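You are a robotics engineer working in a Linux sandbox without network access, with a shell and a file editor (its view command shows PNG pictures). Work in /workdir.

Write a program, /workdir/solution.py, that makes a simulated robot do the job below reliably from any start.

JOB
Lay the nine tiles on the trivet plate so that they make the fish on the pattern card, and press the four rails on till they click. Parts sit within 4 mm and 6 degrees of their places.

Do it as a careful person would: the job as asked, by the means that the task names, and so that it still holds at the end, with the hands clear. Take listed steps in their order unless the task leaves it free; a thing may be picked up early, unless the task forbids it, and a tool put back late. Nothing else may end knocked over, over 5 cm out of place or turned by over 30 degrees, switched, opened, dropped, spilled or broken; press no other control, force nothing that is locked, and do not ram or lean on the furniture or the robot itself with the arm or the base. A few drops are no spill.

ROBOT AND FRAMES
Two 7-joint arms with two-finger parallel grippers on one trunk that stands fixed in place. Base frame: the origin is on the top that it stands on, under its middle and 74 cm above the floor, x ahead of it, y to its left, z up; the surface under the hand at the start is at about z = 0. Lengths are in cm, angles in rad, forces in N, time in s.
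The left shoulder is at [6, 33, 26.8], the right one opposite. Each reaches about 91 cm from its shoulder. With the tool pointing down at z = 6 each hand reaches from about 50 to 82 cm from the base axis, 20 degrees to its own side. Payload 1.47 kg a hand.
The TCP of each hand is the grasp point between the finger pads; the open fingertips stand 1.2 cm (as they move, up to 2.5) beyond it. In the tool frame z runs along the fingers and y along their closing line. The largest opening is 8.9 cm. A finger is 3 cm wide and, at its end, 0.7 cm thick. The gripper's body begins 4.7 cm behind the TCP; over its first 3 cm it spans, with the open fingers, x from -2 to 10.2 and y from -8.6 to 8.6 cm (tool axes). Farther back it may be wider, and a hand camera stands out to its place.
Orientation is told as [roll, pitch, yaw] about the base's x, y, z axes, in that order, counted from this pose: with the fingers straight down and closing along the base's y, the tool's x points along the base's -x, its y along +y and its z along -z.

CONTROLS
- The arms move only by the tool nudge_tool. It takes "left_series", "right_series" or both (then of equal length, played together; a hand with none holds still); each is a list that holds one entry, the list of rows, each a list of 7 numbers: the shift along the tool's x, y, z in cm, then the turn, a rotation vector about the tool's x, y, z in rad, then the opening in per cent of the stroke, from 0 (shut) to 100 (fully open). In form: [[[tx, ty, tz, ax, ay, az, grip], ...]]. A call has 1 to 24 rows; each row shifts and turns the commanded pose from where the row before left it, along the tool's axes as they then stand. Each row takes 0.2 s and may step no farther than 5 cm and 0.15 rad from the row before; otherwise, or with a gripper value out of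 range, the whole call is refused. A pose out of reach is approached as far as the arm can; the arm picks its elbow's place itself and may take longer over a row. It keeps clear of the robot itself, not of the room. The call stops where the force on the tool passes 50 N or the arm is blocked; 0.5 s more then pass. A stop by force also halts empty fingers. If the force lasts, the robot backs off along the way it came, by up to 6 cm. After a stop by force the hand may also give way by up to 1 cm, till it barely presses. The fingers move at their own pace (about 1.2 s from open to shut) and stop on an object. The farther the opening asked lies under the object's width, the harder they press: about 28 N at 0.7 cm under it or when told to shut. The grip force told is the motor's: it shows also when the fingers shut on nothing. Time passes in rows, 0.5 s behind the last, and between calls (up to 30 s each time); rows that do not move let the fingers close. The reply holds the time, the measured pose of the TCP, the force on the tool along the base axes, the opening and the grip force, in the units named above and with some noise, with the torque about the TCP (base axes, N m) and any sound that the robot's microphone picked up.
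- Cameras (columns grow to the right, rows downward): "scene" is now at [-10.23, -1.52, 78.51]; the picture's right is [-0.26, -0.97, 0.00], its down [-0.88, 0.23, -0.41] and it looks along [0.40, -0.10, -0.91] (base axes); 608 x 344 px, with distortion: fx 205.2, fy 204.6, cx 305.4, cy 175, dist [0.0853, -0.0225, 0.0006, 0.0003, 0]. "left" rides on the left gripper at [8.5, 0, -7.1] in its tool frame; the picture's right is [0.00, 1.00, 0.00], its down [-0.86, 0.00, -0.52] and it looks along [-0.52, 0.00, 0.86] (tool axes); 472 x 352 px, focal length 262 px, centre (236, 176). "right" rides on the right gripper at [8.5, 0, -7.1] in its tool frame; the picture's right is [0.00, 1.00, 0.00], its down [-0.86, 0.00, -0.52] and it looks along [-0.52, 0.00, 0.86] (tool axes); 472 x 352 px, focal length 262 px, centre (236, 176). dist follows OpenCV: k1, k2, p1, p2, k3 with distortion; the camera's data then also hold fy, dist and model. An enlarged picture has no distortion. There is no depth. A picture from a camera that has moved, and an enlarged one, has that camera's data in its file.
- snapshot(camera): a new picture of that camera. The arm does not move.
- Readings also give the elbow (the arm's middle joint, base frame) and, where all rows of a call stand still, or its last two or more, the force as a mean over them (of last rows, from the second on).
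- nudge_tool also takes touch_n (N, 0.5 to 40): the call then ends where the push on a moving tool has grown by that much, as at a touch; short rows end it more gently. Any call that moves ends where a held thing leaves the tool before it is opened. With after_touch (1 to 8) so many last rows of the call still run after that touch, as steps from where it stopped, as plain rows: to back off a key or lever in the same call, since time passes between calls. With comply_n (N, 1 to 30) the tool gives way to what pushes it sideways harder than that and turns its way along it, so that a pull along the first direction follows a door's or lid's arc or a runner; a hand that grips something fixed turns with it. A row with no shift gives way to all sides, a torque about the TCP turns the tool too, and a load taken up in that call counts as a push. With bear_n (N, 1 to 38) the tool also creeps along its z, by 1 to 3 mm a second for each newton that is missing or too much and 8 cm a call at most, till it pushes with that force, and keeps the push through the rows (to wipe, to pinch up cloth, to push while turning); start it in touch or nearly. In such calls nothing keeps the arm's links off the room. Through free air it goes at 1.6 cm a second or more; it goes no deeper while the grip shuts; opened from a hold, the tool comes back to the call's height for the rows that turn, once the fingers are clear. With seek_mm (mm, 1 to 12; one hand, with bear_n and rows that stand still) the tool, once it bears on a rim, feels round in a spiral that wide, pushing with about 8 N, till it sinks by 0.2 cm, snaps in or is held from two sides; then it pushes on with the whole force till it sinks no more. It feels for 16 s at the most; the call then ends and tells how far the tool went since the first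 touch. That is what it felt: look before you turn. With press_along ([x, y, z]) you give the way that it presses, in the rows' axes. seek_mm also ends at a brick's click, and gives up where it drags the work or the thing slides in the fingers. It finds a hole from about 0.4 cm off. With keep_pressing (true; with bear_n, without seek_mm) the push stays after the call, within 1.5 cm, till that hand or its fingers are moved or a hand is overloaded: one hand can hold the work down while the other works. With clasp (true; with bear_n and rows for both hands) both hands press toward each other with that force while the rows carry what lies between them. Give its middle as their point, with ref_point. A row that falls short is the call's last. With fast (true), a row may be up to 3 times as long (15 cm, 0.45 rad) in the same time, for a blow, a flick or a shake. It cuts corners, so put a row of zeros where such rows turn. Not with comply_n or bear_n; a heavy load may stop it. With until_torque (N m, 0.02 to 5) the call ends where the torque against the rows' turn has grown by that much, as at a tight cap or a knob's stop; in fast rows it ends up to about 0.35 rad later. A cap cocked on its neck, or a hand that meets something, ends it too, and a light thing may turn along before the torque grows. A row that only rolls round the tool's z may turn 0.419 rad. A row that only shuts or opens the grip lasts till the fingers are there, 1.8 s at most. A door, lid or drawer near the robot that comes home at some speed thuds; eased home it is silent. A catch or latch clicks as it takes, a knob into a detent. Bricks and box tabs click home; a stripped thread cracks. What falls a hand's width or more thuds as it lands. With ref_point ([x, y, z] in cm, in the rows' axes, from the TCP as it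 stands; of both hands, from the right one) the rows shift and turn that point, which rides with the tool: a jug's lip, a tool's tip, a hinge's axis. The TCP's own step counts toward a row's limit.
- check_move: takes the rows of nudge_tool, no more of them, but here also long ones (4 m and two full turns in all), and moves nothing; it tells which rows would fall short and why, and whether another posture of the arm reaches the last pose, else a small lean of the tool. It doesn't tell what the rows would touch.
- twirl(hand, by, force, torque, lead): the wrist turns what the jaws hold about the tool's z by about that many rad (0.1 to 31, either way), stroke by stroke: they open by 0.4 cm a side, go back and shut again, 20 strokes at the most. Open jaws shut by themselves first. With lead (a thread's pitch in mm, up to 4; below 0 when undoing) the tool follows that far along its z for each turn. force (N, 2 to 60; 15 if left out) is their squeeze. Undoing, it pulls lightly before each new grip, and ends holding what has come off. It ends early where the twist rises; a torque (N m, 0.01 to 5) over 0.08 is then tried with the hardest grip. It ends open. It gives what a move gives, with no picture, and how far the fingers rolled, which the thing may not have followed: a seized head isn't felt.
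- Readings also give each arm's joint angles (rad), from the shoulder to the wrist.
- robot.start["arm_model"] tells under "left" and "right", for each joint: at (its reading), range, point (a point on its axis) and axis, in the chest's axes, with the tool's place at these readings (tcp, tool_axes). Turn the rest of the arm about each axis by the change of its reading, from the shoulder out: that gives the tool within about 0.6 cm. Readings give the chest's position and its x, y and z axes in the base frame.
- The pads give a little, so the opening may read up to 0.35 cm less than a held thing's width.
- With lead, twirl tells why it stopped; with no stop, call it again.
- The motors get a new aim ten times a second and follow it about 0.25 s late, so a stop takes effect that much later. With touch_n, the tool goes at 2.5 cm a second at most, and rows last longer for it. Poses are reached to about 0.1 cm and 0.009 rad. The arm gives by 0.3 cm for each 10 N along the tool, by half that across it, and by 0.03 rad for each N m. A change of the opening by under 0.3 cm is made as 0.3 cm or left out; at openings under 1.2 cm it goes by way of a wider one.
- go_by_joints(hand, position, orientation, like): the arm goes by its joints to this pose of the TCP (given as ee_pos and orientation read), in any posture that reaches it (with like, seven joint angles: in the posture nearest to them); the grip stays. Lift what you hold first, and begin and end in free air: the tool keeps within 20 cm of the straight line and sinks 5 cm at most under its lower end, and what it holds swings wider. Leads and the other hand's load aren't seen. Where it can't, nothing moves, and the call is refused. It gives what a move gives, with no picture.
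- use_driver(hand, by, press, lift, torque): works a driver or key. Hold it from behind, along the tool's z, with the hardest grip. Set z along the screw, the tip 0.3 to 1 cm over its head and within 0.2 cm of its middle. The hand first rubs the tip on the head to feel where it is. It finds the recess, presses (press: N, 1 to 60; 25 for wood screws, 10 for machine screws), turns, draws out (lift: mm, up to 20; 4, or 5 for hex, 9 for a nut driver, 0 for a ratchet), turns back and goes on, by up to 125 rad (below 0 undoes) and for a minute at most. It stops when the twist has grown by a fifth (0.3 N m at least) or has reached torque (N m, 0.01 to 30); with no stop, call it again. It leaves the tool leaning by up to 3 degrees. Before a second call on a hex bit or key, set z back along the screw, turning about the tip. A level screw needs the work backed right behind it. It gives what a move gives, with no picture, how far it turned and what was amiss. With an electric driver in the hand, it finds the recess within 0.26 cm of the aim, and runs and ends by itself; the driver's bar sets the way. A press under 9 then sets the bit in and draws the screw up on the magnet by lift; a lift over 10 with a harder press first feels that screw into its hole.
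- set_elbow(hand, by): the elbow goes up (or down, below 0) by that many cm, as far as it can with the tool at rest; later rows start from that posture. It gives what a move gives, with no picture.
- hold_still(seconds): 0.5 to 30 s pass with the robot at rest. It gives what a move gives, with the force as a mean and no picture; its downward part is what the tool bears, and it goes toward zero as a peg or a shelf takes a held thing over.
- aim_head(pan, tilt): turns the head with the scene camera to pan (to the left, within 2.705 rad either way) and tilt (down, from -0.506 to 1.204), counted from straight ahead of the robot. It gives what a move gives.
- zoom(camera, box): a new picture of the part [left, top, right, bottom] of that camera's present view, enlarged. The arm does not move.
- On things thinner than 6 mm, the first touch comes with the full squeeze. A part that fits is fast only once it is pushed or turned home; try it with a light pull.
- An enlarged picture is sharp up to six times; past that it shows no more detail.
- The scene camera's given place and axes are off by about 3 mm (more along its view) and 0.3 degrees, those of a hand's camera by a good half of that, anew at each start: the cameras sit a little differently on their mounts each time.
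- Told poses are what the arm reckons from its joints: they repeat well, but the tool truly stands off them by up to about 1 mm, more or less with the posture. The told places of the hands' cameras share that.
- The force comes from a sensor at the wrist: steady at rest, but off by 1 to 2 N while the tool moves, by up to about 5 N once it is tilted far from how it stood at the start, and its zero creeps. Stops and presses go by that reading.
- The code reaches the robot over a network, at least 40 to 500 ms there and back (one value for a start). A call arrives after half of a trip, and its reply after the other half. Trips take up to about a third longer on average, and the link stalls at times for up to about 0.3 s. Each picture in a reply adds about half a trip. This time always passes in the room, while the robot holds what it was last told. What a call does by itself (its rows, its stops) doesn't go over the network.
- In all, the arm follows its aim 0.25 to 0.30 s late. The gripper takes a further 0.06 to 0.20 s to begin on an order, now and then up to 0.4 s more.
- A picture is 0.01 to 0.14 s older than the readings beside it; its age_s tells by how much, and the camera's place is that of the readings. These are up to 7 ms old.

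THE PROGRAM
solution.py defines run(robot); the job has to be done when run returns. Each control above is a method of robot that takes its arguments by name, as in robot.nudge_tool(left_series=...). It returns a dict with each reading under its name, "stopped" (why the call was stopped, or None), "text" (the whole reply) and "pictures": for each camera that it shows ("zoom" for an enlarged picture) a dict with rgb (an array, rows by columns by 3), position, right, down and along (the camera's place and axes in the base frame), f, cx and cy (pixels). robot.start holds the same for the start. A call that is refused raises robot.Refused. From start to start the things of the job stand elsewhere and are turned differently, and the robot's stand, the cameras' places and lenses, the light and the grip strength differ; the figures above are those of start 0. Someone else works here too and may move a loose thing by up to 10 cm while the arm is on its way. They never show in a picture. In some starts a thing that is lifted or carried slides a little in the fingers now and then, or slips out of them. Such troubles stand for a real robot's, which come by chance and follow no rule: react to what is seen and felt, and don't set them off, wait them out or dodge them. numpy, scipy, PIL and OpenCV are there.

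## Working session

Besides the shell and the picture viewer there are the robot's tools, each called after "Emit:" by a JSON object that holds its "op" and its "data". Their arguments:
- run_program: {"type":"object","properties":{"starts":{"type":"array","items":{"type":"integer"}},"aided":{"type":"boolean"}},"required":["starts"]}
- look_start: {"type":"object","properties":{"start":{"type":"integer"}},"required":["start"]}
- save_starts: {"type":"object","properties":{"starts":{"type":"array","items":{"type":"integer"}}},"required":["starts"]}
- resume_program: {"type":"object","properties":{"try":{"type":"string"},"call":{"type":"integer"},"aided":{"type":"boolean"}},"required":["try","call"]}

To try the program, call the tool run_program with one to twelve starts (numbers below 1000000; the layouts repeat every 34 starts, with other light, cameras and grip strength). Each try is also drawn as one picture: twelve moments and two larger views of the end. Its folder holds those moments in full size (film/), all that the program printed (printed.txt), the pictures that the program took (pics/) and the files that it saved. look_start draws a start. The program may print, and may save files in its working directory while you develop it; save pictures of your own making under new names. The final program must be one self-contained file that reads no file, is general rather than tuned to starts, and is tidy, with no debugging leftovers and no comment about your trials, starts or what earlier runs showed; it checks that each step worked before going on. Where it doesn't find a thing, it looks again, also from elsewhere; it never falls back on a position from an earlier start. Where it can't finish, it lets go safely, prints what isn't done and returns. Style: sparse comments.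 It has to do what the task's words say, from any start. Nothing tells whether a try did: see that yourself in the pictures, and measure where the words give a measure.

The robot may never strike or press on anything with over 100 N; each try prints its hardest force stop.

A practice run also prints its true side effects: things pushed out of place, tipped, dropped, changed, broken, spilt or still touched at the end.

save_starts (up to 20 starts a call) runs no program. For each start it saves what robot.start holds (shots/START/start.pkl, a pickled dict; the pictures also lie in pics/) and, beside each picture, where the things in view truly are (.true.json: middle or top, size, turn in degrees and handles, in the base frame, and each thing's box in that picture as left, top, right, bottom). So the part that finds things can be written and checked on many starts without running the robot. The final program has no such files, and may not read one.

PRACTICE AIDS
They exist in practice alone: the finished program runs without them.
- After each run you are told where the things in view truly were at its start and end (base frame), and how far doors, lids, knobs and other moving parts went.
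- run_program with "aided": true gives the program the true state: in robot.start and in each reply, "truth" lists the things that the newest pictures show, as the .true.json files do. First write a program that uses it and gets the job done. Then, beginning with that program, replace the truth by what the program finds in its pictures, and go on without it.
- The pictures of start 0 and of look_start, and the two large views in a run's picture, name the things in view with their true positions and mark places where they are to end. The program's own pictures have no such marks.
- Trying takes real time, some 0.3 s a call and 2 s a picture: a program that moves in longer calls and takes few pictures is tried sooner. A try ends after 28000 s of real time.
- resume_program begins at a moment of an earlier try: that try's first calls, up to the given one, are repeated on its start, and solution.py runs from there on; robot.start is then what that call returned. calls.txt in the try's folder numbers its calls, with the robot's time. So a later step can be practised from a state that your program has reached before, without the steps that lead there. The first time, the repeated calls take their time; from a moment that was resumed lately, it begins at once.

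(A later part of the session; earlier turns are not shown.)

```bash
cd /workdir && cat src/10_motion.py src/20_vision.py
```

```text
"""Lays the nine tiles on the trivet plate after the pattern card and presses the four rails on."""
import itertools
from collections import Counter, namedtuple

import cv2
import numpy as np
from scipy import ndimage
from scipy.optimize import least_squares
from scipy.spatial import ConvexHull
from scipy.spatial.transform import Rotation

HANDS = ("left", "right")
DOWN = np.diag([-1.0, 1.0, -1.0])
UP = np.array([0.0, 0.0, 1.0])
STROKE = 8.89
CAMERA_AT = np.array([8.5, 0.0, -7.1])
CAMERA_TILT = 0.543

# Balls over the links: which frame, along the link, along the joint's axis, radius.
LINK_BALLS = [(0, -7, 0, 5.2), (0, 0, 1.5, 5.8), (1, 0, 7.5, 5.6), (1, 6, 7.5, 5.4), (1, 13, 7, 5.2), (1, 14, 1, 5.2),
              (1, 19, 0, 5.2), (1, 25, 0, 5.4), (2, 0, -1.5, 5.6), (4, 0, -8.0, 5.2), (3, -31, -7.5, 5.2),
              (3, -26, -4, 5.4), (3, -20, 0, 4.8), (3, -14, 0, 4.6), (5, -8, 3, 5.0), (5, 0, 5.5, 4.8),
              (5, 0, -1, 5.2), (6, 0, 0, 5.0)]
LINK_RADII = np.array([b[3] for b in LINK_BALLS])

CARD_LEAN = np.radians(30)
CARD_FOOT, CARD_HALF, CARD_TOP, CARD_BACK = -9.9, 21.0, 27.0, 10.0
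CARD_PICTURE, CARD_SCALE = (-7.5, 14.0), 1.15
BORDER, FACE_SCALE = 7.06, 0.993
PATTERN_SCALE, PATTERN_HALF = 25, 195
SQUARE = np.array([(-1, -1), (1, -1), (1, 1), (-1, 1)], float)
TABLE_LOW, TABLE_HIGH = (-25, -85), (95, 85)

LEVEL, RAISED, ANYHOW = [0, 1, 5], [0, 1, 2, 5], [0, 1, 2, 3, 4, 5]

THICKNESS, TILE_SIDE, PITCH = 1.2, 5.0, 5.1
CELLS = np.array([(x, y) for y in (1, 0, -1) for x in (-1, 0, 1)], float)
PLATE_HALF, PLATE_TOP, PIN_LINE = 9.8, 0.9, 8.75
LAID_TOP = PLATE_TOP + THICKNESS
RAIL_WIDTH, HOLE_RADIUS = 2.1, 0.35
RAIL_HALF, RAIL_HOLES = (7.65, 9.8), (5.05, 6.05)
PINS = np.vstack([SQUARE * (PIN_LINE, RAIL_HOLES[0]), SQUARE * (RAIL_HOLES[1], PIN_LINE)])


def wrap(a):
    return (a + np.pi) % (2 * np.pi) - np.pi


def unit(a):
    return np.array([np.cos(a), np.sin(a)])


def turn2(a):
    return np.array([[np.cos(a), -np.sin(a)], [np.sin(a), np.cos(a)]])


def turn3(a):
    return Rotation.from_rotvec([0, 0, a]).as_matrix()


def compose(a, b):
    """Planar pose b, given in the frame a, in the frame that a is given in."""
    return np.r_[a[:2] + turn2(a[2]) @ np.asarray(b[:2]), wrap(a[2] + b[2])]


def relative(a, b):
    return np.r_[turn2(-a[2]) @ (np.asarray(b[:2]) - a[:2]), wrap(b[2] - a[2])]


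def tool_axes(yaw, pitch=0.0):
    """Tool axes for a yaw about the vertical and a pitch about the closing line."""
    yaw, pitch = np.broadcast_arrays(yaw, pitch)
    angles = np.stack([pitch.ravel(), yaw.ravel()], 1)
    return (Rotation.from_euler("yz", angles).as_matrix() @ DOWN).reshape(yaw.shape + (3, 3))


def tip_length(opening):
    """How far the fingertips stand beyond the TCP."""
    return float(np.interp(opening, [0, 0.8, 2.1, 3.6, 5.0, 6.2, 7.6, 8.9],
                           [2.44, 2.48, 2.51, 2.45, 2.27, 2.05, 1.69, 1.19]))


def box_distance(d):
    return np.linalg.norm(np.maximum(d, 0), axis=-1) + np.minimum(d.max(-1), 0)


def segment_distance(points, a, b):
    ab = b - a
    t = np.clip((points - a) @ ab / max(ab @ ab, 1e-9), 0, 1)
    return np.linalg.norm(points - a - t[..., None] * ab, axis=-1)


def gripper_balls(opening):
    """Balls (x, y, z, radius) in the tool frame that cover the gripper and its camera."""
    knuckle = np.interp(opening, [0, 2.7, 5.5, 8.9], [5.2, 6.5, 7.6, 8.7])
    knuckle_z = np.interp(opening, [0, 2.7, 5.5, 8.9], [-4.0, -4.6, -5.4, -6.9])
    tip = tip_length(opening)
    balls = [(9.4, 0, -8.1, 2.3), (6.2, 0, -10.5, 1.0), (-4.2, 0, -9.0, 1.9), (-4.2, 0, -10.8, 1.9),
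             (0, 0, -16.5, 4.1), (0, 0, -19.5, 4.3), (0, 0, -24.0, 4.8), (0, 0, -27.0, 4.8), (0, -4.2, -16.7, 1.5)]
    for s in (-1, 1):
        balls += [(0, s * (knuckle - 0.9), knuckle_z, 1.2), (0, s * (opening / 2 + 1.0), tip - 4.0, 1.7),
                  (0, s * (opening / 2 + 0.5), tip - 1.4, 1.5), (0, s * 2.0, -9.0, 3.3), (0, s * 1.3, -13.0, 3.8)]
        balls += [(x, s * y, -5.9, 1.4) for x in (-1.5, 1.5) for y in (1.3, 3.8)]
    return np.array(balls, float)


class Arm:
    """Kinematics of one arm, for many postures at once."""

    def __init__(self, start, hand):
        model = start["arm_model"][hand]
        chest, origin = np.array(start["chest axes"]).T, np.array(start["chest position"])
        self.zero = np.array(model["at"])
        self.low, self.high = np.array(model["range"]).T
        self.points = np.array(model["point"]) @ chest.T + origin
        axes = np.array(model["axis"]) @ chest.T
        self.axes = axes / np.linalg.norm(axes, axis=1)[:, None]
        self.cross = np.array([np.cross(np.eye(3), a) for a in self.axes])
        self.tcp = chest @ model["tcp"] + origin
        self.tool = Rotation.from_matrix(chest @ np.array(model["tool_axes"]).T).as_matrix()
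        self.base = self.points[0, :2]
        self.sense = np.sign(self.axes[0, 2])

    def forward(self, q):
        q = np.atleast_2d(q)
        d = (q - self.zero)[..., None, None]
        steps = np.eye(3) + np.sin(d) * self.cross + (1 - np.cos(d)) * (self.cross @ self.cross)
        R, t = np.tile(np.eye(3), (len(q), 1, 1)), np.zeros((len(q), 3))
        points, axes = np.empty((2, len(q), 7, 3))
        for i in range(7):
            points[:, i], axes[:, i] = R @ self.points[i] + t, R @ self.axes[i]
            R = R @ steps[:, i]
            t = points[:, i] - R @ self.points[i]
        return R @ self.tcp + t, R @ self.tool, points, axes

    def inverse(self, q, p, R, rounds):
        """Least joint motion from q toward the poses; also tells which were reached."""
        for k in range(rounds + 1):
            at, axes_now, points, axes = self.forward(q)
            turn = Rotation.from_matrix(R @ axes_now.transpose(0, 2, 1)).as_rotvec()
            error = np.concatenate([(p - at) / 30, turn], 1)
            if k == rounds or np.abs(error).max() < 5e-4:
                return q, np.abs(error).max(1) < 4e-3
            J = np.concatenate([np.cross(axes, at[:, None] - points) / 30, axes], 2)
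            JJ = J.transpose(0, 2, 1) @ J + 5e-4 * np.eye(6)
            dq = (J @ np.linalg.solve(JJ, error[..., None]))[..., 0]
            dq *= np.minimum(1, 0.5 / (np.abs(dq).max(1, keepdims=True) + 1e-9))
            q = np.clip(q + dq, self.low + 0.03, self.high - 0.03)

    def postures(self, p, R):
        """Distinct postures that reach a pose."""
        offset = p[:2] - self.base
        azimuth = self.sense * np.arctan2(offset[1], offset[0])
        lean = np.interp(np.linalg.norm(offset), [25, 45, 75], [-0.4, 0.2, 1.0])
        seeds = [(azimuth, lean, 0, 2.0, 0, 1.0, 0)]
        seeds += [(azimuth + s * u, side, -s * u, 2.0, 0, 1.0, 0) for s in (-1, 1)
                  for u, side in ((0.4, lean), (0.8, lean), (0.5, 0.6), (1.0, 0.5), (1.0, 1.0), (1.5, 0.4), (1.5, 0.9))]
        q = np.array(seeds, float)
        q[:, 0] = np.clip(wrap(q[:, 0]), -3, 3)
        twist = self.forward(q)[1].transpose(0, 2, 1) @ R
        roll = np.arctan2(twist[:, 1, 0] - twist[:, 0, 1], twist[:, 0, 0] + twist[:, 1, 1])
        q[:, 6] = roll * np.sign(self.axes[6] @ self.tool[:, 2])
        other = q[np.abs(q[:, 6]) > 2.0] * [1, 1, 1, 1, 1, 1, -1]
        q, reached = self.inverse(np.vstack([q, other]), p, R, 25)
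        found = []
        for one in q[reached]:
            if all(np.abs(one - f).max() > 0.2 for f in found):
                found.append(one)
        return np.array(found).reshape(-1, 7)

    def strain(self, q):
        """Grows toward the joints' ends, with a swung elbow and with a stretched arm."""
        margin = np.minimum(q - self.low, self.high - q)
        return (8 * np.maximum(0.3 - margin, 0).sum(-1) + 0.8 * np.abs(q[..., 4])
                + 0.15 * np.abs(q[..., 2]) + 4 * np.maximum(0.9 - q[..., 3], 0))

    def balls(self, q):
        """Centres of the balls that cover the links (radii in LINK_BALLS), and the tool's pose."""
        p, R, points, axes = self.forward(q)
        upper = self.sense * axes[:, 2]
        fore = self.sense * axes[:, 4]
        frames = ((points[:, 0], np.broadcast_to(UP, p.shape), axes[:, 1]), (points[:, 0], upper, axes[:, 1]),
                  (points[:, 3], upper, axes[:, 3]), (points[:, 4], fore, axes[:, 3]),
                  (points[:, 3], fore, axes[:, 3]), (points[:, 4], fore, axes[:, 5]),
                  (p - 24.7 * R[:, :, 2], -R[:, :, 2], axes[:, 5]))
        centres = [frames[k][0] + along * frames[k][1] + self.sense * side * frames[k][2]
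                   for k, along, side, _ in LINK_BALLS]
        return np.stack(centres, 1), p, R


class Room:
    """What the arms have to keep clear of: the card, the wall behind it, the camera post and each other."""

    def __init__(self, start):
        self.arms = {h: Arm(start, h) for h in HANDS}
        self.joints = {h: np.array(start[h + "_joint angles"]) for h in HANDS}
        self.card = None

    def card_distance(self, points):
        local = (points[..., :2] - self.card[:2]) @ turn2(self.card[2])
        front = (CARD_FOOT - local[..., 1]) * np.cos(CARD_LEAN) + points[..., 2] * np.sin(CARD_LEAN)
        face = np.maximum(front, points[..., 2] - CARD_TOP)
        card = box_distance(np.stack([face, np.abs(local[..., 0]) - CARD_HALF], -1))
        wall = CARD_BACK - 0.08 * np.abs(local[..., 0]) - local[..., 1]
        return np.minimum(card, wall)

    @staticmethod
    def post_distance(points):
        foot = box_distance(np.stack([np.linalg.norm(points[..., :2], axis=-1) - 5.0, points[..., 2] - 4.2], -1))
        bracket = box_distance(np.abs(points - [-3.1, 0, 8.9]) - [10.8, 2.7, 1.2])
        neck = segment_distance(points, np.array([0, 0, 5.0]), np.array([0, 0, 6.0])) - 3.5
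        pole = segment_distance(points, np.array([0, 0, 10.0]), np.array([-16.0, 0, 72])) - 2.2
        head = np.linalg.norm(points - [-14, 0, 78], axis=-1) - 10
        return np.minimum.reduce([foot, bracket, neck, pole, head])

    def fixed_distance(self, points):
        columns = [segment_distance(points, np.r_[arm.base, 0], np.r_[arm.base, 20]) - 6.2 for arm in self.arms.values()]
        return np.minimum.reduce([self.card_distance(points), self.post_distance(points), *columns])

    def body_balls(self, hand, q, opening):
        links, p, R = self.arms[hand].balls(q)
        balls = gripper_balls(opening)
        tool = p[:, None] + balls[:, :3] @ R.transpose(0, 2, 1)
        return np.concatenate([links, tool], 1), np.r_[LINK_RADII, balls[:, 3]]

    def clearance(self, hand, q, opening, others=None):
        """Free space round the arm in each posture: to the room, and to the robot itself."""
        points, radii = self.body_balls(hand, q, opening)
        links, upper = len(LINK_RADII), 8
        room = (points[:, :links + 1, 2] - radii[:links + 1] - 1).min(1)
        if self.card is not None:
            slack = np.where(np.arange(len(radii)) < links, 1.5, 0)
            room = np.minimum(room, (self.card_distance(points) - radii - slack).min(1))
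        body = self.post_distance(points)
        for h, arm in self.arms.items():
            column = segment_distance(points, np.r_[arm.base, 0], np.r_[arm.base, 20]) - 4.8
            if h == hand:
                column[:, :upper] = np.inf
                gaps = np.linalg.norm(points[:, links - 4:, None] - points[:, None, :upper], axis=-1)
                column[:, links - 4:] = np.minimum(column[:, links - 4:], (gaps - LINK_RADII[:upper]).min(-1))
            else:
                centres, sizes = self.body_balls(h, (others or self.joints)[h], STROKE)
                squares = (points ** 2).sum(-1)[..., None] + (centres[0] ** 2).sum(-1) - 2 * points @ centres[0].T
                column = np.minimum(column, (np.sqrt(np.maximum(squares, 0)) - sizes).min(-1))
            body = np.minimum(body, column)
        return room, (body - radii).min(1)

    def resting_posture(self, hand):
        """Hand held high and out of the way: swung round to the back, or leaning back where the wall stands close."""
        arm = self.arms[hand]
        side = np.sign(arm.base[1])
        swung = [(first, 0, arm.sense * side * azimuth - first, 0.9, 0, np.pi - 0.9, 1.5)
                 for first in np.linspace(-2.8, 2.8, 29) for azimuth in np.arange(1.0, 2.7, 0.2)]
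        leaning = [(-arm.sense * side * azimuth, -0.8, 0, 1.6, 0, np.pi - 0.8, 1.5) for azimuth in np.arange(0, 1.5, 0.15)]
        q = np.array([posture for posture in swung if abs(posture[2]) < 2.8] + leaning)
        working = np.array([-arm.sense * side * 0.9, 0, 0, 1.6, 0, np.pi - 1.6, 0])
        way = np.linspace(working, q, 8)[2:]
        points, radii = self.body_balls(hand, way.reshape(-1, 7), STROKE)
        wall = (self.card_distance(points) - radii).min(1).reshape(len(way), -1)
        bulge = (points[-len(q):, 3, :2] - arm.base) @ unit(-side * 0.9)
        cost = (np.maximum(10 - wall[-1], 0) + 5 * np.maximum(4 - wall.min(0), 0) + np.abs(q[:, 0] + q[:, 2])
                + np.where(q[:, 1] < 0, 6, np.maximum(bulge, -5) + 0.5 * np.abs(q[:, [0, 2]]).sum(1)))
        return q[cost.argmin()]


class View:
    """A picture with its camera; `mount` corrects a hand camera's place, in the tool's axes."""

    def __init__(self, picture, tool=None, opening=None, mount=None):
        self.rgb = np.asarray(picture["rgb"], np.float32)
        self.told = (np.array(picture["position"], float),
                     Rotation.from_matrix([picture["right"], picture["down"], picture["along"]]).as_matrix())
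        self.position, self.axes = self.told
        self.f = picture["f"]
        self.centre = np.array([picture["cx"], picture["cy"]]) - 0.5
        self.tool = tool
        soft = cv2.GaussianBlur(self.rgb, (0, 0), 0.6) + 4
        self.blue = np.log(soft[..., 2] / soft[..., 0])
        self.red = soft[..., 0]
        self.light = soft.mean(2)
        self.cool = 1.55 * soft[..., 2] - soft[..., 0]
        self.open = np.ones(self.red.shape, np.float32)
        self.open[:2] = self.open[-2:] = self.open[:, :2] = self.open[:, -2:] = 0
        if tool is not None:
            self.remount(mount)
            self.hide_fingers(opening)

    def remount(self, mount):
        R = self.tool[1]
        self.position = self.told[0] + R @ mount[:3]
        self.axes = self.told[1] @ Rotation.from_rotvec(-R @ mount[3:]).as_matrix()

    def hide(self, corners):
        outline = cv2.convexHull(np.clip(self.project(corners), -5000, 5000).astype(np.int32))
        cv2.fillConvexPoly(self.open, outline, 0)

    def hide_fingers(self, opening):
        p, R = self.tool
        tip, inner = tip_length(opening), opening / 2 - 0.15
        for s in (-1, 1):
            for x, y, z in (((-1.7, 1.7), (inner, inner + 1.0), (tip + 0.15, tip - 1.2)),
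                            ((-1.7, 1.7), (inner, inner + 1.6), (tip - 0.9, tip - 4.0)),
                            ((-1.8, 1.8), (inner - 0.2, inner + 2.6), (tip - 3.3, -4.7))):
                self.hide(p + np.array(list(itertools.product(x, s * np.array(y), z))) @ R.T)

    def project(self, points):
< truncated lines 307-531 >
...       def unshaded(values):
                return values - basis[:, :6] @ (basis[:, :6].T @ values)

            def misfit(x):
                detail = unshaded(seen(x))
                return (detail - basis @ (basis.T @ detail)) / (detail.std() + 0.01)

            x = descend(misfit, np.zeros(len(free)), 0.01, 0.3)
            a, b = unshaded(np.log(seen(x) + 20)), unshaded(np.log(face[keep] + 0.45))
            match = a @ b / (np.sqrt((a @ a) * (b @ b)) + 1e-6) if a.std() > 0.02 else 0.0
            centre, axes = displaced(centre, axes, free, x)
        return centre, axes, match

    def near(self, view, place, reach):
        """The tile that lies near a place, as (tile, centre, axes, match), or None."""
        fits = [(tile, *self.fit(view, tile, np.r_[pose[:2], THICKNESS], turn3(pose[2]), LEVEL))
                for score, tile, pose in self.guesses(view, place, THICKNESS, reach, range(9))[:3] if score > 0.5]
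        if fits and max(f[3] for f in fits) < 0.93:
            raised = [(tile, *self.fit(view, tile, centre, axes, ANYHOW, (0.3, 0.15, 0.0)))
                      for tile, centre, axes, match in fits if match > 0.3]
            fits += [f for f in raised if 0.9 < f[1][2] < 4.5 and f[2][2, 2] > 0.8 and f[3] > 0.9]
        return max((f for f in fits if f[3] > 0.9), key=lambda f: f[3], default=None)

    def search(self, view, tile, place, reach):
        """One tile, also where it leans or lies on others, as (centre, axes, match), or None."""
        starts = [(score, np.r_[pose[:2], top], turn3(pose[2])) for top in (THICKNESS, LAID_TOP, 3.1, 4.3)
                  for score, _, pose in self.guesses(view, place, top, reach, [tile]) if score > 0.35]
        best = None, None, 0.89
        for _, centre, axes in sorted(starts, key=lambda start: -start[0])[:8]:
            fit = self.fit(view, tile, centre, axes, ANYHOW, (0.3, 0.15, 0.0))
            if 0.4 < fit[0][2] < 5.5 and fit[1][2, 2] > 0.7 and fit[2] > best[2]:
                best = fit
            if best[2] > 0.93:
                break
        return None if best[0] is None else best

    def all(self, view):
        pixels, places = view.plan_view(THICKNESS, 4, *view.footprint())
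        mask = ((remap(view.blue, pixels) > 0.3) & (remap(view.open, pixels) > 0.99)).astype(np.uint8)
        labels, _ = ndimage.label(cv2.morphologyEx(mask, cv2.MORPH_CLOSE, np.ones((5, 5), np.uint8)))
        found = []
        for k, box in enumerate(ndimage.find_objects(labels), 1):
            spots = places[box][labels[box] == k]
            if len(spots) < 5 or np.ptp(spots, axis=0).max() > 15:
                continue
            for _ in range(3):
                for _, centre, axes, _ in found:
                    middle = view.on_level(view.project(centre), THICKNESS)[:2]
                    spots = spots[np.abs((spots - middle) @ axes[:2, :2]).max(1) > 3.2]
                if len(spots) < 5:
                    break
                hit = self.near(view, spots.mean(0), 3.4)
                if hit is None or any(hit[0] == f[0] for f in found):
                    break
                found.append(hit)
        return found


def descend(misfit, x, probe, stride, rounds=12):
    """Gauss-Newton with a bounded step."""
    for _ in range(rounds):
        r = misfit(x)
        J = np.array([(misfit(x + d) - misfit(x - d)) / (2 * probe) for d in probe * np.eye(len(x))]).T
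        step = np.linalg.lstsq(J.T @ J + 1e-6 * np.eye(len(x)), -J.T @ r, rcond=None)[0]
        x = x + step * min(1, stride / (np.abs(step).max() + 1e-12))
        if np.abs(step).max() < 0.001:
            break
    return x


def hole_rims(kind):
    """Points round a rail's two holes, in its own frame with the top at zero, and their normals."""
    normals = at_height(unit(np.linspace(0, 2 * np.pi, 16, endpoint=False)).T, 0)
    points = [HOLE_RADIUS * normals + [s * RAIL_HOLES[kind], 0, 0] for s in (-1, 1)]
    return np.vstack(points), np.vstack([normals, normals])


def fit_rail(view, kind, centre, axes, free, reach=0.5):
    """Fits a rail's top by its outline and holes, as TileFinder.fit does a tile's. Gives centre, axes, match."""
    rims, rim_normals = hole_rims(kind)
    for span in (reach, 0.2, 0.12):
        outline, normals = box_outline(view, flat_pose(centre, axes), (RAIL_HALF[kind], RAIL_WIDTH / 2), (-THICKNESS, 0), 0.5)
        sides = find_edges(view, view.cool, centre + outline @ axes.T, normals @ axes.T, span, 2.5)
        holes = find_edges(view, view.red, centre + rims @ axes.T, rim_normals @ axes.T, min(span, 0.3), 4)
        if holes[2].sum() < 8:
            return centre, axes, 0.0

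        def misfit(x):
            c, R = displaced(centre, axes, free, x)
            return np.r_[0.3 * edge_misfit(view, c + outline @ R.T, sides), edge_misfit(view, c + rims @ R.T, holes), x]

        x = least_squares(misfit, np.zeros(len(free)), loss="cauchy", f_scale=0.5).x
        centre, axes = displaced(centre, axes, free, x)
    close = np.abs(edge_misfit(view, centre + rims @ axes.T, holes)) < max(0.8, 0.06 / view.pixel_size(centre))
    return centre, axes, close.sum() / len(rims)


def find_rails(view, top=THICKNESS):
    """Rails at about a height, as (kind, centre, axes), told by their two holes in a strip of darker wood."""
    scale = 7
    pixels, places = view.plan_view(top, scale, *view.footprint())
    blur = max(0.08 / view.pixel_size(np.r_[view.footprint()[0], top]), 0.3)
    light = np.log(remap(cv2.GaussianBlur(view.light, (0, 0), blur), pixels) + 1)
    xx, xy, yy = (ndimage.gaussian_filter(light, 0.25 * scale, order=o) for o in ((0, 2), (1, 1), (2, 0)))
    pits = (0.25 * scale) ** 2 * (xx + yy - np.hypot(xx - yy, 2 * xy)) / 2
    brown = cv2.blur(remap(view.blue, pixels), (9, 9)) < -0.3
    peaks = (pits > 0.08) & (pits == ndimage.maximum_filter(pits, 9)) & brown & (remap(view.open, pixels) > 0.99)
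    spots = places[peaks][np.argsort(-pits[peaks])][:40]
    found, used = [], set()
    for j, i in ((j, i) for j in range(len(spots)) for i in range(j)):
        along = spots[j] - spots[i]
        kind = int(np.linalg.norm(along) / 2 > np.mean(RAIL_HOLES))
        if abs(np.linalg.norm(along) / 2 - RAIL_HOLES[kind]) > 0.3 or used & {i, j}:
            continue
        pose = np.r_[spots[i] + along / 2, np.arctan2(along[1], along[0])]
        run = np.linspace(-1, 1, 25) * (RAIL_HALF[kind] - 0.5)
        strips = placed(pose, np.stack(np.broadcast_arrays(run, np.array([[0.55], [-0.55], [2.1], [-2.1]]), top), -1))
        seen, blue = view.sees(strips), view.sample(view.blue, strips)
        if seen.all(0).sum() < 10:
            continue
        blue = blue[:, seen.all(0)]
        wood = np.median(blue[:2])
        if np.percentile(np.abs(blue[:2] - wood), 85) < 0.25 and np.percentile(blue[2:].max(0), 20) > wood + 0.1:
            centre, axes, match = fit_rail(view, kind, np.r_[pose[:2], top], turn3(pose[2]), LEVEL)
            if match > 0.4:
                found.append((kind, centre, axes))
                used |= {i, j}
    return found


def fit_rail_on_edge(view, kind, centre, axes, free):
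    """As fit_rail, for a rail that stands on a narrow side and so shows no holes from above."""
    for span in (0.7, 0.3, 0.2):
        outline, normals = box_outline(view, flat_pose(centre, axes), (RAIL_HALF[kind], THICKNESS / 2), (-RAIL_WIDTH, 0), 0.5)
        sides = find_edges(view, view.cool, centre + outline @ axes.T, normals @ axes.T, span, 2.0)

        def misfit(x):
            c, R = displaced(centre, axes, free, x)
            return np.r_[edge_misfit(view, c + outline @ R.T, sides), x]

        x = least_squares(misfit, np.zeros(len(free)), loss="cauchy", f_scale=1.0).x
        centre, axes = displaced(centre, axes, free, x)
    close = normals[sides[2]][np.abs(edge_misfit(view, centre + outline @ axes.T, sides)) < 1.5]
    ends = (close[:, 0] > 0).any() + (close[:, 0] < 0).any()
    return centre, axes, min((close[:, 1] > 0).sum(), (close[:, 1] < 0).sum()) / (normals[:, 1] > 0).sum() * (ends > 0)


def find_rails_on_edge(view, kind):
    """Rails of a kind that stand on a narrow side, as (centre, axes)."""
    scale = 5
    pixels, places = view.plan_view(1.5, scale, *view.footprint())
    blue, seen = remap(view.blue, pixels), remap(view.open, pixels) > 0.99
    wood = seen & (blue < -0.2)
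    if wood.sum() < 200:
        return []
    found = []
    for darker in (0.16, 0.26):
        mask = np.uint8(seen & (blue < np.median(blue[wood]) - darker))
        labels, _ = ndimage.label(cv2.morphologyEx(mask, cv2.MORPH_OPEN, np.ones((3, 3), np.uint8)))
        for k, box in enumerate(ndimage.find_objects(labels), 1):
            middle, size, angle = cv2.minAreaRect(np.float32(places[box][labels[box] == k]))
            if abs(max(size) - 2 * RAIL_HALF[kind] - 0.8) > 2 or min(size) > 4:
                continue
            pixel, axes = view.project(np.r_[middle, 1.5]), turn3(np.radians(angle) + np.pi / 2 * (size[1] > size[0]))
            fits = [fit_rail_on_edge(view, kind, view.on_level(pixel, under + 1.5) + 0.6 * UP, axes, RAISED)
                    for under in (0, LAID_TOP)]
            centre, axes, match = max(fits, key=lambda f: f[2])
            if match > 0.75 and 1.6 < centre[2] < 4.7 and all(np.linalg.norm(centre - f[0]) > 1 for f in found):
                found.append((centre, axes))
    return found


def plate_edges(view, pose, reach):
    points, normals = box_outline(view, pose, (PLATE_HALF, PLATE_HALF), (0, PLATE_TOP), 0.3)
    keep = (np.abs(points[:, 0]) > 2.9) | (points[:, 1] < 0)
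    points, normals = points[keep], normals[keep]
    world, ways = placed(pose, points), normals @ turn3(pose[2]).T
    found = find_edges(view, np.sqrt(view.red), world, ways, reach, 0.4)
    inside, outside = (pick_pixels(view.blue, found[0] + k * found[1]) for k in (-4, 4))
    steep = ((world - view.position) * ways).sum(1) < 1.7 * view.position[2]
    return points, normals, (*found[:2], found[2] & steep & (outside < inside - 0.12) & (inside > -0.35))


def fit_plate(view, pose, reach=0.6):
    """Fits the plate's outline. Gives the pose and how many points bear it out along its x and y."""
    start = pose
    for span in (reach, min(reach, 0.4), 0.15):
        points, normals, found = plate_edges(view, pose, span)
        if found[2].sum() < 12:
            return start, np.zeros(2)
        weight = np.where(points[found[2], 2] > 0, 1, 0.5)

        def misfit(x):
            return np.r_[weight * edge_misfit(view, placed(x, points), found), 0.3 * (x - start) * [1, 1, 10]]

        pose = least_squares(misfit, pose, loss="cauchy", f_scale=0.7 + 3 * span, x_scale=[1, 1, 0.1]).x
    close = np.abs(edge_misfit(view, placed(pose, points), found)) < 1.0
    return pose, np.abs(normals[found[2]][close, :2]).sum(0)


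def count_pins(view, pose):
    pins = placed(pose, at_height(PINS, 1.5))
    return (view.sees(pins) & (view.sample(ndimage.minimum_filter(view.blue, 7), pins) < -1.15)).sum()


def register(view, pose, marks, pixels, edge_weight, slack):
    """The plate's pose by its edges and by marks on it; corrects the camera's height and tilt to suit."""
    centre, axes = np.r_[pose[:2], LAID_TOP], turn3(pose[2])
    points, _, found = plate_edges(view, pose, 0.25)
    weight = edge_weight * np.where(points[found[2], 2] > 0, 1, 0.4)

    def misfit(x):
        c, R = displaced(centre, axes, ANYHOW, x)
        errors = np.r_[edge_misfit(view, c + (points - LAID_TOP * UP) @ R.T, found),
                       (view.project(c + (marks - LAID_TOP * UP) @ R.T) - pixels).ravel()]
        softened = np.sign(errors) * np.sqrt(np.log1p((errors / 0.8) ** 2))
        return np.r_[softened * np.r_[weight, np.ones(pixels.size)], x / [slack, slack, 0.12, 0.012, 0.012, 0.3 * slack]]

    c, R = displaced(centre, axes, ANYHOW, least_squares(misfit, np.zeros(6), x_scale=0.01).x)
    pose = flat_pose(c, R)
    back = turn3(pose[2]) @ R.T
    view.position, view.axes = np.r_[c[:2], LAID_TOP] + back @ (view.position - c), view.axes @ back.T
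    return pose


def fit_mount(views, poses):
    """How a hand's camera sits on its mount, from its views of the plate. Gives that and the plate's pose."""
    spread = np.r_[0.2, 0.2, 0.25, [0.004] * 3]
    edges = [plate_edges(view, pose, 0.3) for view, pose in zip(views, poses)]

    def misfit(x):
        errors = [x[:6] / spread, x[9:] / 0.04]
        for view, (points, _, found), slack in zip(views, edges, x[9:].reshape(-1, 3)):
            view.remount(x[:6])
            pixels = edge_misfit(view, placed(x[6:9], points) + slack, found)
            errors.append(0.5 * np.tanh(pixels) * np.where(points[found[2], 2] > 0, 1, 0.4))
        return np.concatenate(errors)

    x = least_squares(misfit, np.r_[np.zeros(6), poses[-1], np.zeros(3 * len(views))], x_scale="jac").x
    return x[:6], x[6:9]


def find_plate(view):
    """The plate as (pose, whether its tab was made out), or None."""
    scale = 2
    pixels, places = view.plan_view(PLATE_TOP, scale, *view.footprint())
    seen = remap(view.open, pixels) > 0.99
    blue, light = remap(view.blue, pixels), remap(view.light, pixels)
    wood = seen & (blue < -0.2) & (blue > -0.85)
    if wood.sum() < 200:
        return None
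    bright, tone = np.median(light[wood]), np.median(blue[wood])
    wood = seen & (np.abs(blue - tone) < 0.15) & (light > 0.55 * bright)
    dark = seen & (blue > tone + 0.2) & (blue < tone + 0.75) & (light < 0.62 * bright)
    cover = (dark | (seen & (blue > 0.5))).astype(np.float32) - wood
    steps = np.arange(-17 * scale, 17 * scale + 1) / scale
    window = np.stack(np.meshgrid(steps, steps), -1)
    best = (0,)
    for yaw in np.radians(np.arange(0, 90, 4)):
        extent = np.abs(window @ turn2(yaw)).max(-1)
        inside, ring = (extent < PLATE_HALF) & (extent > 6.5), (extent > PLATE_HALF + 0.3) & (extent < PLATE_HALF + 2)
        within = cv2.filter2D(cover, -1, np.float32(inside / inside.sum()), borderType=cv2.BORDER_CONSTANT)
        around = cv2.filter2D(np.float32(wood) - dark, -1, np.float32(ring / ring.sum()), borderType=cv2.BORDER_CONSTANT)
        score = np.maximum(within, 0) * np.maximum(around, 0)
        best = max(best, (score.max(), yaw, tuple(places.reshape(-1, 2)[score.argmax()])))
    if best[0] < 0.2:
        return None
    pose, support = fit_plate(view, np.r_[best[2], best[1]], 1.2)
    if support.min() < 12:
        return None
    tab = np.array([(x, PLATE_HALF + y, PLATE_TOP) for x in (-1.5, -1.2, 1.2, 1.5) for y in (1.3, 2.0, 2.7)])
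    evidence = []
    for k in range(4):
        spots = (placed(pose + [0, 0, k * np.pi / 2], tab)[:, :2] - places[0, 0]) * scale
        evidence.append(pick_pixels(np.float32(dark) - wood, spots).mean())
    order = np.argsort(evidence)[::-1]
    pose[2] = wrap(pose[2] + order[0] * np.pi / 2)
    return pose, evidence[order[1]] < -0.3 and evidence[order[0]] > evidence[order[1]] + 0.5 or (
        evidence[order[0]] > 0.7 and evidence[order[1]] < 0.2)
```

```bash
cd /workdir && sed -n 40,272p src/20_vision.py
```

```text
                            ((-1.8, 1.8), (inner - 0.2, inner + 2.6), (tip - 3.3, -4.7))):
                self.hide(p + np.array(list(itertools.product(x, s * np.array(y), z))) @ R.T)

    def project(self, points):
        local = (points - self.position) @ self.axes.T
        return self.f * local[..., :2] / np.maximum(local[..., 2:], 1e-2) + self.centre

    def on_level(self, pixels, z):
        flat = (np.asarray(pixels, float) - self.centre) / self.f
        rays = np.concatenate([flat, np.ones_like(flat[..., :1])], -1) @ self.axes
        return self.position + rays * ((z - self.position[2]) / np.minimum(rays[..., 2], -1e-3))[..., None]

    def sample(self, image, points):
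        return pick_pixels(image, self.project(points))

    def sees(self, points):
        return self.sample(self.open, points) > 0.99

    def pixel_size(self, point):
        ray = point - self.position
        return abs(ray @ self.axes[2]) / self.f

    def plan_view(self, z, scale, centre, half):
        """Pixels that show a square of the level z from above, and the places they stand for."""
        steps = np.arange(-int(half * scale), int(half * scale) + 1) / scale
        places = np.stack(np.meshgrid(centre[0] + steps, centre[1] + steps), -1)
        return np.clip(self.project(at_height(places, z)), -99, 9999).astype(np.float32), places

    def footprint(self):
        """Middle and half size of a square of the table that holds what the picture shows."""
        h, w = self.red.shape
        corners = np.clip(self.on_level([(0, 0), (w, 0), (0, h), (w, h)], 0)[:, :2], TABLE_LOW, TABLE_HIGH)
        return (corners.min(0) + corners.max(0)) / 2, np.ptp(corners, axis=0).max() / 2


def at_height(places, z):
    places = np.asarray(places, float)
    return np.concatenate([places, np.broadcast_to(z, places.shape[:-1])[..., None]], -1)


def placed(pose, points):
    """Points of a thing (x, y and height) in the base frame, for its planar pose."""
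    return points @ turn3(pose[2]).T + [pose[0], pose[1], 0]


def flat_pose(centre, axes):
    return np.r_[centre[:2], np.arctan2(axes[1, 0], axes[0, 0])]


def displaced(centre, axes, free, x):
    """A frame moved along and turned about its own axes; `free` tells which of those six x holds."""
    full = np.zeros(6)
    full[free] = x
    return centre + axes @ full[:3], axes @ Rotation.from_rotvec(full[3:] / 2.5).as_matrix()


def pick_pixels(image, pixels):
    return ndimage.map_coordinates(image, [pixels[..., 1], pixels[..., 0]], order=1)


def remap(image, pixels):
    return cv2.remap(image, pixels, None, cv2.INTER_LINEAR)


def find_edges(view, image, points, normals, reach, least):
    """Where the image rises most steeply along each normal: pixels, their directions and which were found."""
    pixels = view.project(points)
    ways = view.project(points + 0.01 * normals) - pixels
    along = view.project(points + 0.01 * np.cross(normals, UP)) - pixels
    across = along[:, ::-1] * [1, -1] / (np.linalg.norm(along, axis=1, keepdims=True) + 1e-9)
    across *= np.sign((across * ways).sum(1, keepdims=True))
    span = np.maximum(reach * np.abs((across * ways).sum(1)) / 0.01, 2.0)
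    half = int(min(np.percentile(span, 90), 40) * 2) + 3
    steps = np.arange(-half, half + 1) / 2
    line = pixels[:, None] + steps[:, None] * across[:, None]
    side = across[:, None, ::-1] * [1, -1]
    profile = sum(pick_pixels(image, line + k * side) for k in (-1, 0, 1)) / 3
    slope = ndimage.gaussian_filter1d(profile, 1.6, axis=1, order=1, mode="nearest") * 2
    usable = ndimage.minimum_filter1d(pick_pixels(view.open, line), 9, axis=1) > 0.99
    peaks = (slope[:, 1:-1] >= slope[:, :-2]) & (slope[:, 1:-1] > slope[:, 2:])
    peaks &= usable[:, 1:-1] & (np.abs(steps[1:-1]) <= span[:, None])
    k = (slope[:, 1:-1] * peaks).argmax(1) + 1
    rows = np.arange(len(k))
    a, b, c = slope[rows, k - 1], slope[rows, k], slope[rows, k + 1]
    offset = steps[k] + 0.25 * (a - c) / np.minimum(a - 2 * b + c, -1e-9)
    return pixels + offset[:, None] * across, across, peaks[rows, k - 1] & (b > least)


def edge_misfit(view, points, found):
    pixels, across, good = found
    return ((view.project(points[good]) - pixels[good]) * across[good]).sum(1)


def box_outline(view, pose, half, heights, spacing):
    """Points and normals of an upright box's outline against what lies round it, in the box's own frame."""
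    eye = relative(pose, np.r_[view.position[:2], 0])
    points, normals = [], []
    for axis, sign in itertools.product((0, 1), (-1, 1)):
        run = half[1 - axis] - 0.3
        side = np.zeros((max(int(2 * run / spacing), 5), 3))
        side[:, axis], side[:, 1 - axis] = sign * half[axis], np.linspace(-run, run, len(side))
        side[:, 2] = heights[0] if sign * eye[axis] > half[axis] else heights[1]
        points.append(side)
        normals.append(np.tile(sign * np.eye(3)[axis], (len(side), 1)))
    return np.vstack(points), np.vstack(normals)


def card_point(card, x, up):
    """A point of the card's face, from its picture's middle, in the sizes of the real trivet."""
    slope = CARD_PICTURE[1] + CARD_SCALE * np.asarray(up, float)
    local = np.stack(np.broadcast_arrays(CARD_PICTURE[0] + CARD_SCALE * np.asarray(x, float),
                                         CARD_FOOT + slope * np.sin(CARD_LEAN), slope * np.cos(CARD_LEAN)), -1)
    return placed(card, local)


def find_card(view):
    """The card's pose and the corners of its blue picture in the view, or None."""
    level = max(0.35, 0.5 * np.percentile(view.blue, 99.5))
    gap = 2 * int(view.f / 250) + 3
    mask = cv2.morphologyEx((view.blue > level).astype(np.uint8), cv2.MORPH_CLOSE, np.ones((gap, gap), np.uint8))
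    model = card_point(np.zeros(3), *(1.5 * PITCH * SQUARE).T)
    best = None
    for contour in cv2.findContours(mask, cv2.RETR_EXTERNAL, cv2.CHAIN_APPROX_SIMPLE)[0]:
        hull = cv2.convexHull(contour)
        if cv2.contourArea(hull) < (10 * view.f / 100) ** 2 or len(hull) < 4:
            continue
        quad = cv2.approxPolyN(hull.astype(np.float32), 4).reshape(4, 2)
        for order, k in itertools.product((1, -1), range(4)):
            corners = np.roll(quad[::order], k, 0)
            seen = view.on_level(corners, model[:, 2])[:, :2]
            a, b = (model[:, :2] - model[:, :2].mean(0)) @ [1, 1j], (seen - seen.mean(0)) @ [1, 1j]
            yaw = np.angle(b @ a.conj())
            if np.abs(a * np.exp(1j * yaw) - b).max() > 5:
                continue
            fit = least_squares(lambda x: (view.project(placed(x, model)) - corners).ravel(),
                                np.r_[seen.mean(0) - turn2(yaw) @ model[:, :2].mean(0), yaw])
            error = np.abs(fit.fun).max() * view.pixel_size(np.r_[seen.mean(0), 12])
            if error < 2.5 and (best is None or error < best[0]):
                best = error, fit.x, corners
    return best and best[1:]


def read_pattern(view, corners):
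    """The card's picture seen square on: 0 for the glaze, 1 for the scratched lines. None if it isn't whole."""
    def mapped(H, places):
        return cv2.perspectiveTransform(places.reshape(1, -1, 2), H).reshape(places.shape)

    H = cv2.getPerspectiveTransform(np.float32(1.5 * PITCH * SQUARE), np.float32(corners))
    run = np.linspace(-6.5, 6.5, 40)
    for reach in (0.4, 0.25, 0.25):
        steps = np.linspace(-reach, reach, 41)
        lines = []
        for k in range(4):
            side = np.stack(np.broadcast_arrays(run[:, None], -BORDER + steps), -1) @ turn2(k * np.pi / 2).T
            profile = pick_pixels(view.red, mapped(H, side))
            weight = np.maximum(profile - (profile.min(1) + profile.max(1))[:, None] / 2, 0) + 1e-6
            ridge = (side * weight[..., None]).sum(1) / weight.sum(1)[:, None]
            dx, dy, x, y = cv2.fitLine(np.float32(ridge), cv2.DIST_L1, 0, 1e-3, 1e-3).ravel()
            if np.percentile(np.abs((ridge - [x, y]) @ [-dy, dx]), 85) > 0.08 and reach < 0.3:
                return None
            lines.append(np.cross([x, y, 1], [x + dx, y + dy, 1]))
        meets = np.array([np.cross(lines[k - 1], lines[k]) for k in range(4)], float)
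        H = cv2.getPerspectiveTransform(np.float32(BORDER * SQUARE), np.float32(mapped(H, meets[:, :2] / meets[:, 2:])))
    steps = np.arange(-PATTERN_HALF, PATTERN_HALF + 1) / PATTERN_SCALE
    pixels = mapped(H, np.stack(np.meshgrid(steps, steps), -1)).astype(np.float32)
    red = cv2.remap(view.rgb[..., 0], pixels, None, cv2.INTER_CUBIC)
    low, high = np.percentile(red, [25, 90])
    return np.clip((red - low) / (high - low), -0.1, 1.2)


class TileFinder:
    """Finds and tells the tiles by the nine fields of the card's picture."""
    SCALE, ANGLES = 5, np.radians(np.arange(0, 360, 10))

    def __init__(self, pattern):
        steps = np.arange(-2.36 * PATTERN_SCALE, 2.36 * PATTERN_SCALE + 1) / PATTERN_SCALE
        self.inner = np.stack(np.meshgrid(steps, steps), -1)
        self.faces = [pick_pixels(pattern, (self.inner + PITCH * cell) * PATTERN_SCALE + PATTERN_HALF) for cell in CELLS]
        self.radius = int(3.4 * self.SCALE)
        steps = np.arange(-self.radius, self.radius + 1) / self.SCALE
        window = np.stack(np.meshgrid(steps, steps), -1).reshape(-1, 2)
        local = np.array([window @ turn2(a) for a in self.ANGLES])
        self.masks = (np.abs(local).max(-1) < 2.3).astype(np.float32)
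        shapes = np.array([pick_pixels(self.blurred(k, 0.17), (local + 2.36) * PATTERN_SCALE) for k in range(9)])
        shapes = (shapes - ((shapes * self.masks).sum(-1) / self.masks.sum(-1))[..., None]) * self.masks
        self.shapes = (shapes / np.linalg.norm(shapes, axis=-1, keepdims=True)).astype(np.float32)

    def blurred(self, tile, sigma):
        return ndimage.gaussian_filter(self.faces[tile], sigma * PATTERN_SCALE, mode="nearest")

    def guesses(self, view, place, z, reach, tiles):
        """The best coarse pose near a place for each of the tiles, best first."""
        pixels, places = view.plan_view(z, self.SCALE, place, reach + self.radius / self.SCALE)
        blur = np.sqrt(max((0.17 / view.pixel_size(np.r_[place, z])) ** 2 - 1, 0.1))
        tone = remap(cv2.GaussianBlur(100 * np.exp(-np.maximum(view.blue, -0.3)), (0, 0), blur), pixels)
        size = 2 * self.radius + 1
        patches = np.lib.stride_tricks.sliding_window_view(tone, (size, size)).reshape(-1, size * size)
        spread = patches ** 2 @ self.masks.T - (patches @ self.masks.T) ** 2 / self.masks.sum(1)
        spread = np.sqrt(np.maximum(spread, 0) + 25 * self.masks.sum(1))
        middles = places[self.radius:-self.radius, self.radius:-self.radius].reshape(-1, 2)
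        found = []
        for tile in tiles:
            scores = patches @ self.shapes[tile].T / spread
            for _ in range(1 if len(tiles) > 1 else 4):
                i, a = np.unravel_index(scores.argmax(), scores.shape)
                found.append((scores[i, a], tile, np.r_[middles[i], wrap(self.ANGLES[a])]))
                scores[np.linalg.norm(middles - middles[i], axis=1) < 1.5] = 0
        return sorted(found, key=lambda g: -g[0])

    def fit(self, view, tile, centre, axes, free, blurs=(0.2, 0.0)):
        """Fits a tile's face, moving the `free` ones of x, y, z and the turns about them. Gives centre, axes, match."""
        pixel = view.pixel_size(centre)
        flat = FACE_SCALE * self.inner[::2, ::2].reshape(-1, 2)
        match = 0.0
        for blur in blurs:
            sigma = max(blur, 0.06, pixel)
            face = self.blurred(tile, np.sqrt(sigma ** 2 - 0.05 ** 2))[::2, ::2].ravel()
            image = cv2.GaussianBlur(view.red, (0, 0), np.sqrt(max((sigma / pixel) ** 2 - 1, 0.05)))
            keep = view.sees(centre + flat @ axes[:, :2].T) & (np.abs(flat).max(1) < 2.5 - min(2 * sigma, 0.3))
            if keep.mean() < 0.4:
                return centre, axes, 0.0
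            shading = np.c_[np.ones(len(flat)), flat, flat ** 2, flat.prod(1)]
            basis = np.linalg.qr(np.c_[shading, face[:, None] * shading[:, :3]][keep])[0]

            def seen(x):
                c, R = displaced(centre, axes, free, x)
                return view.sample(image, c + flat[keep] @ R[:, :2].T)

            def unshaded(values):
                return values - basis[:, :6] @ (basis[:, :6].T @ values)

            def misfit(x):
                detail = unshaded(seen(x))
```

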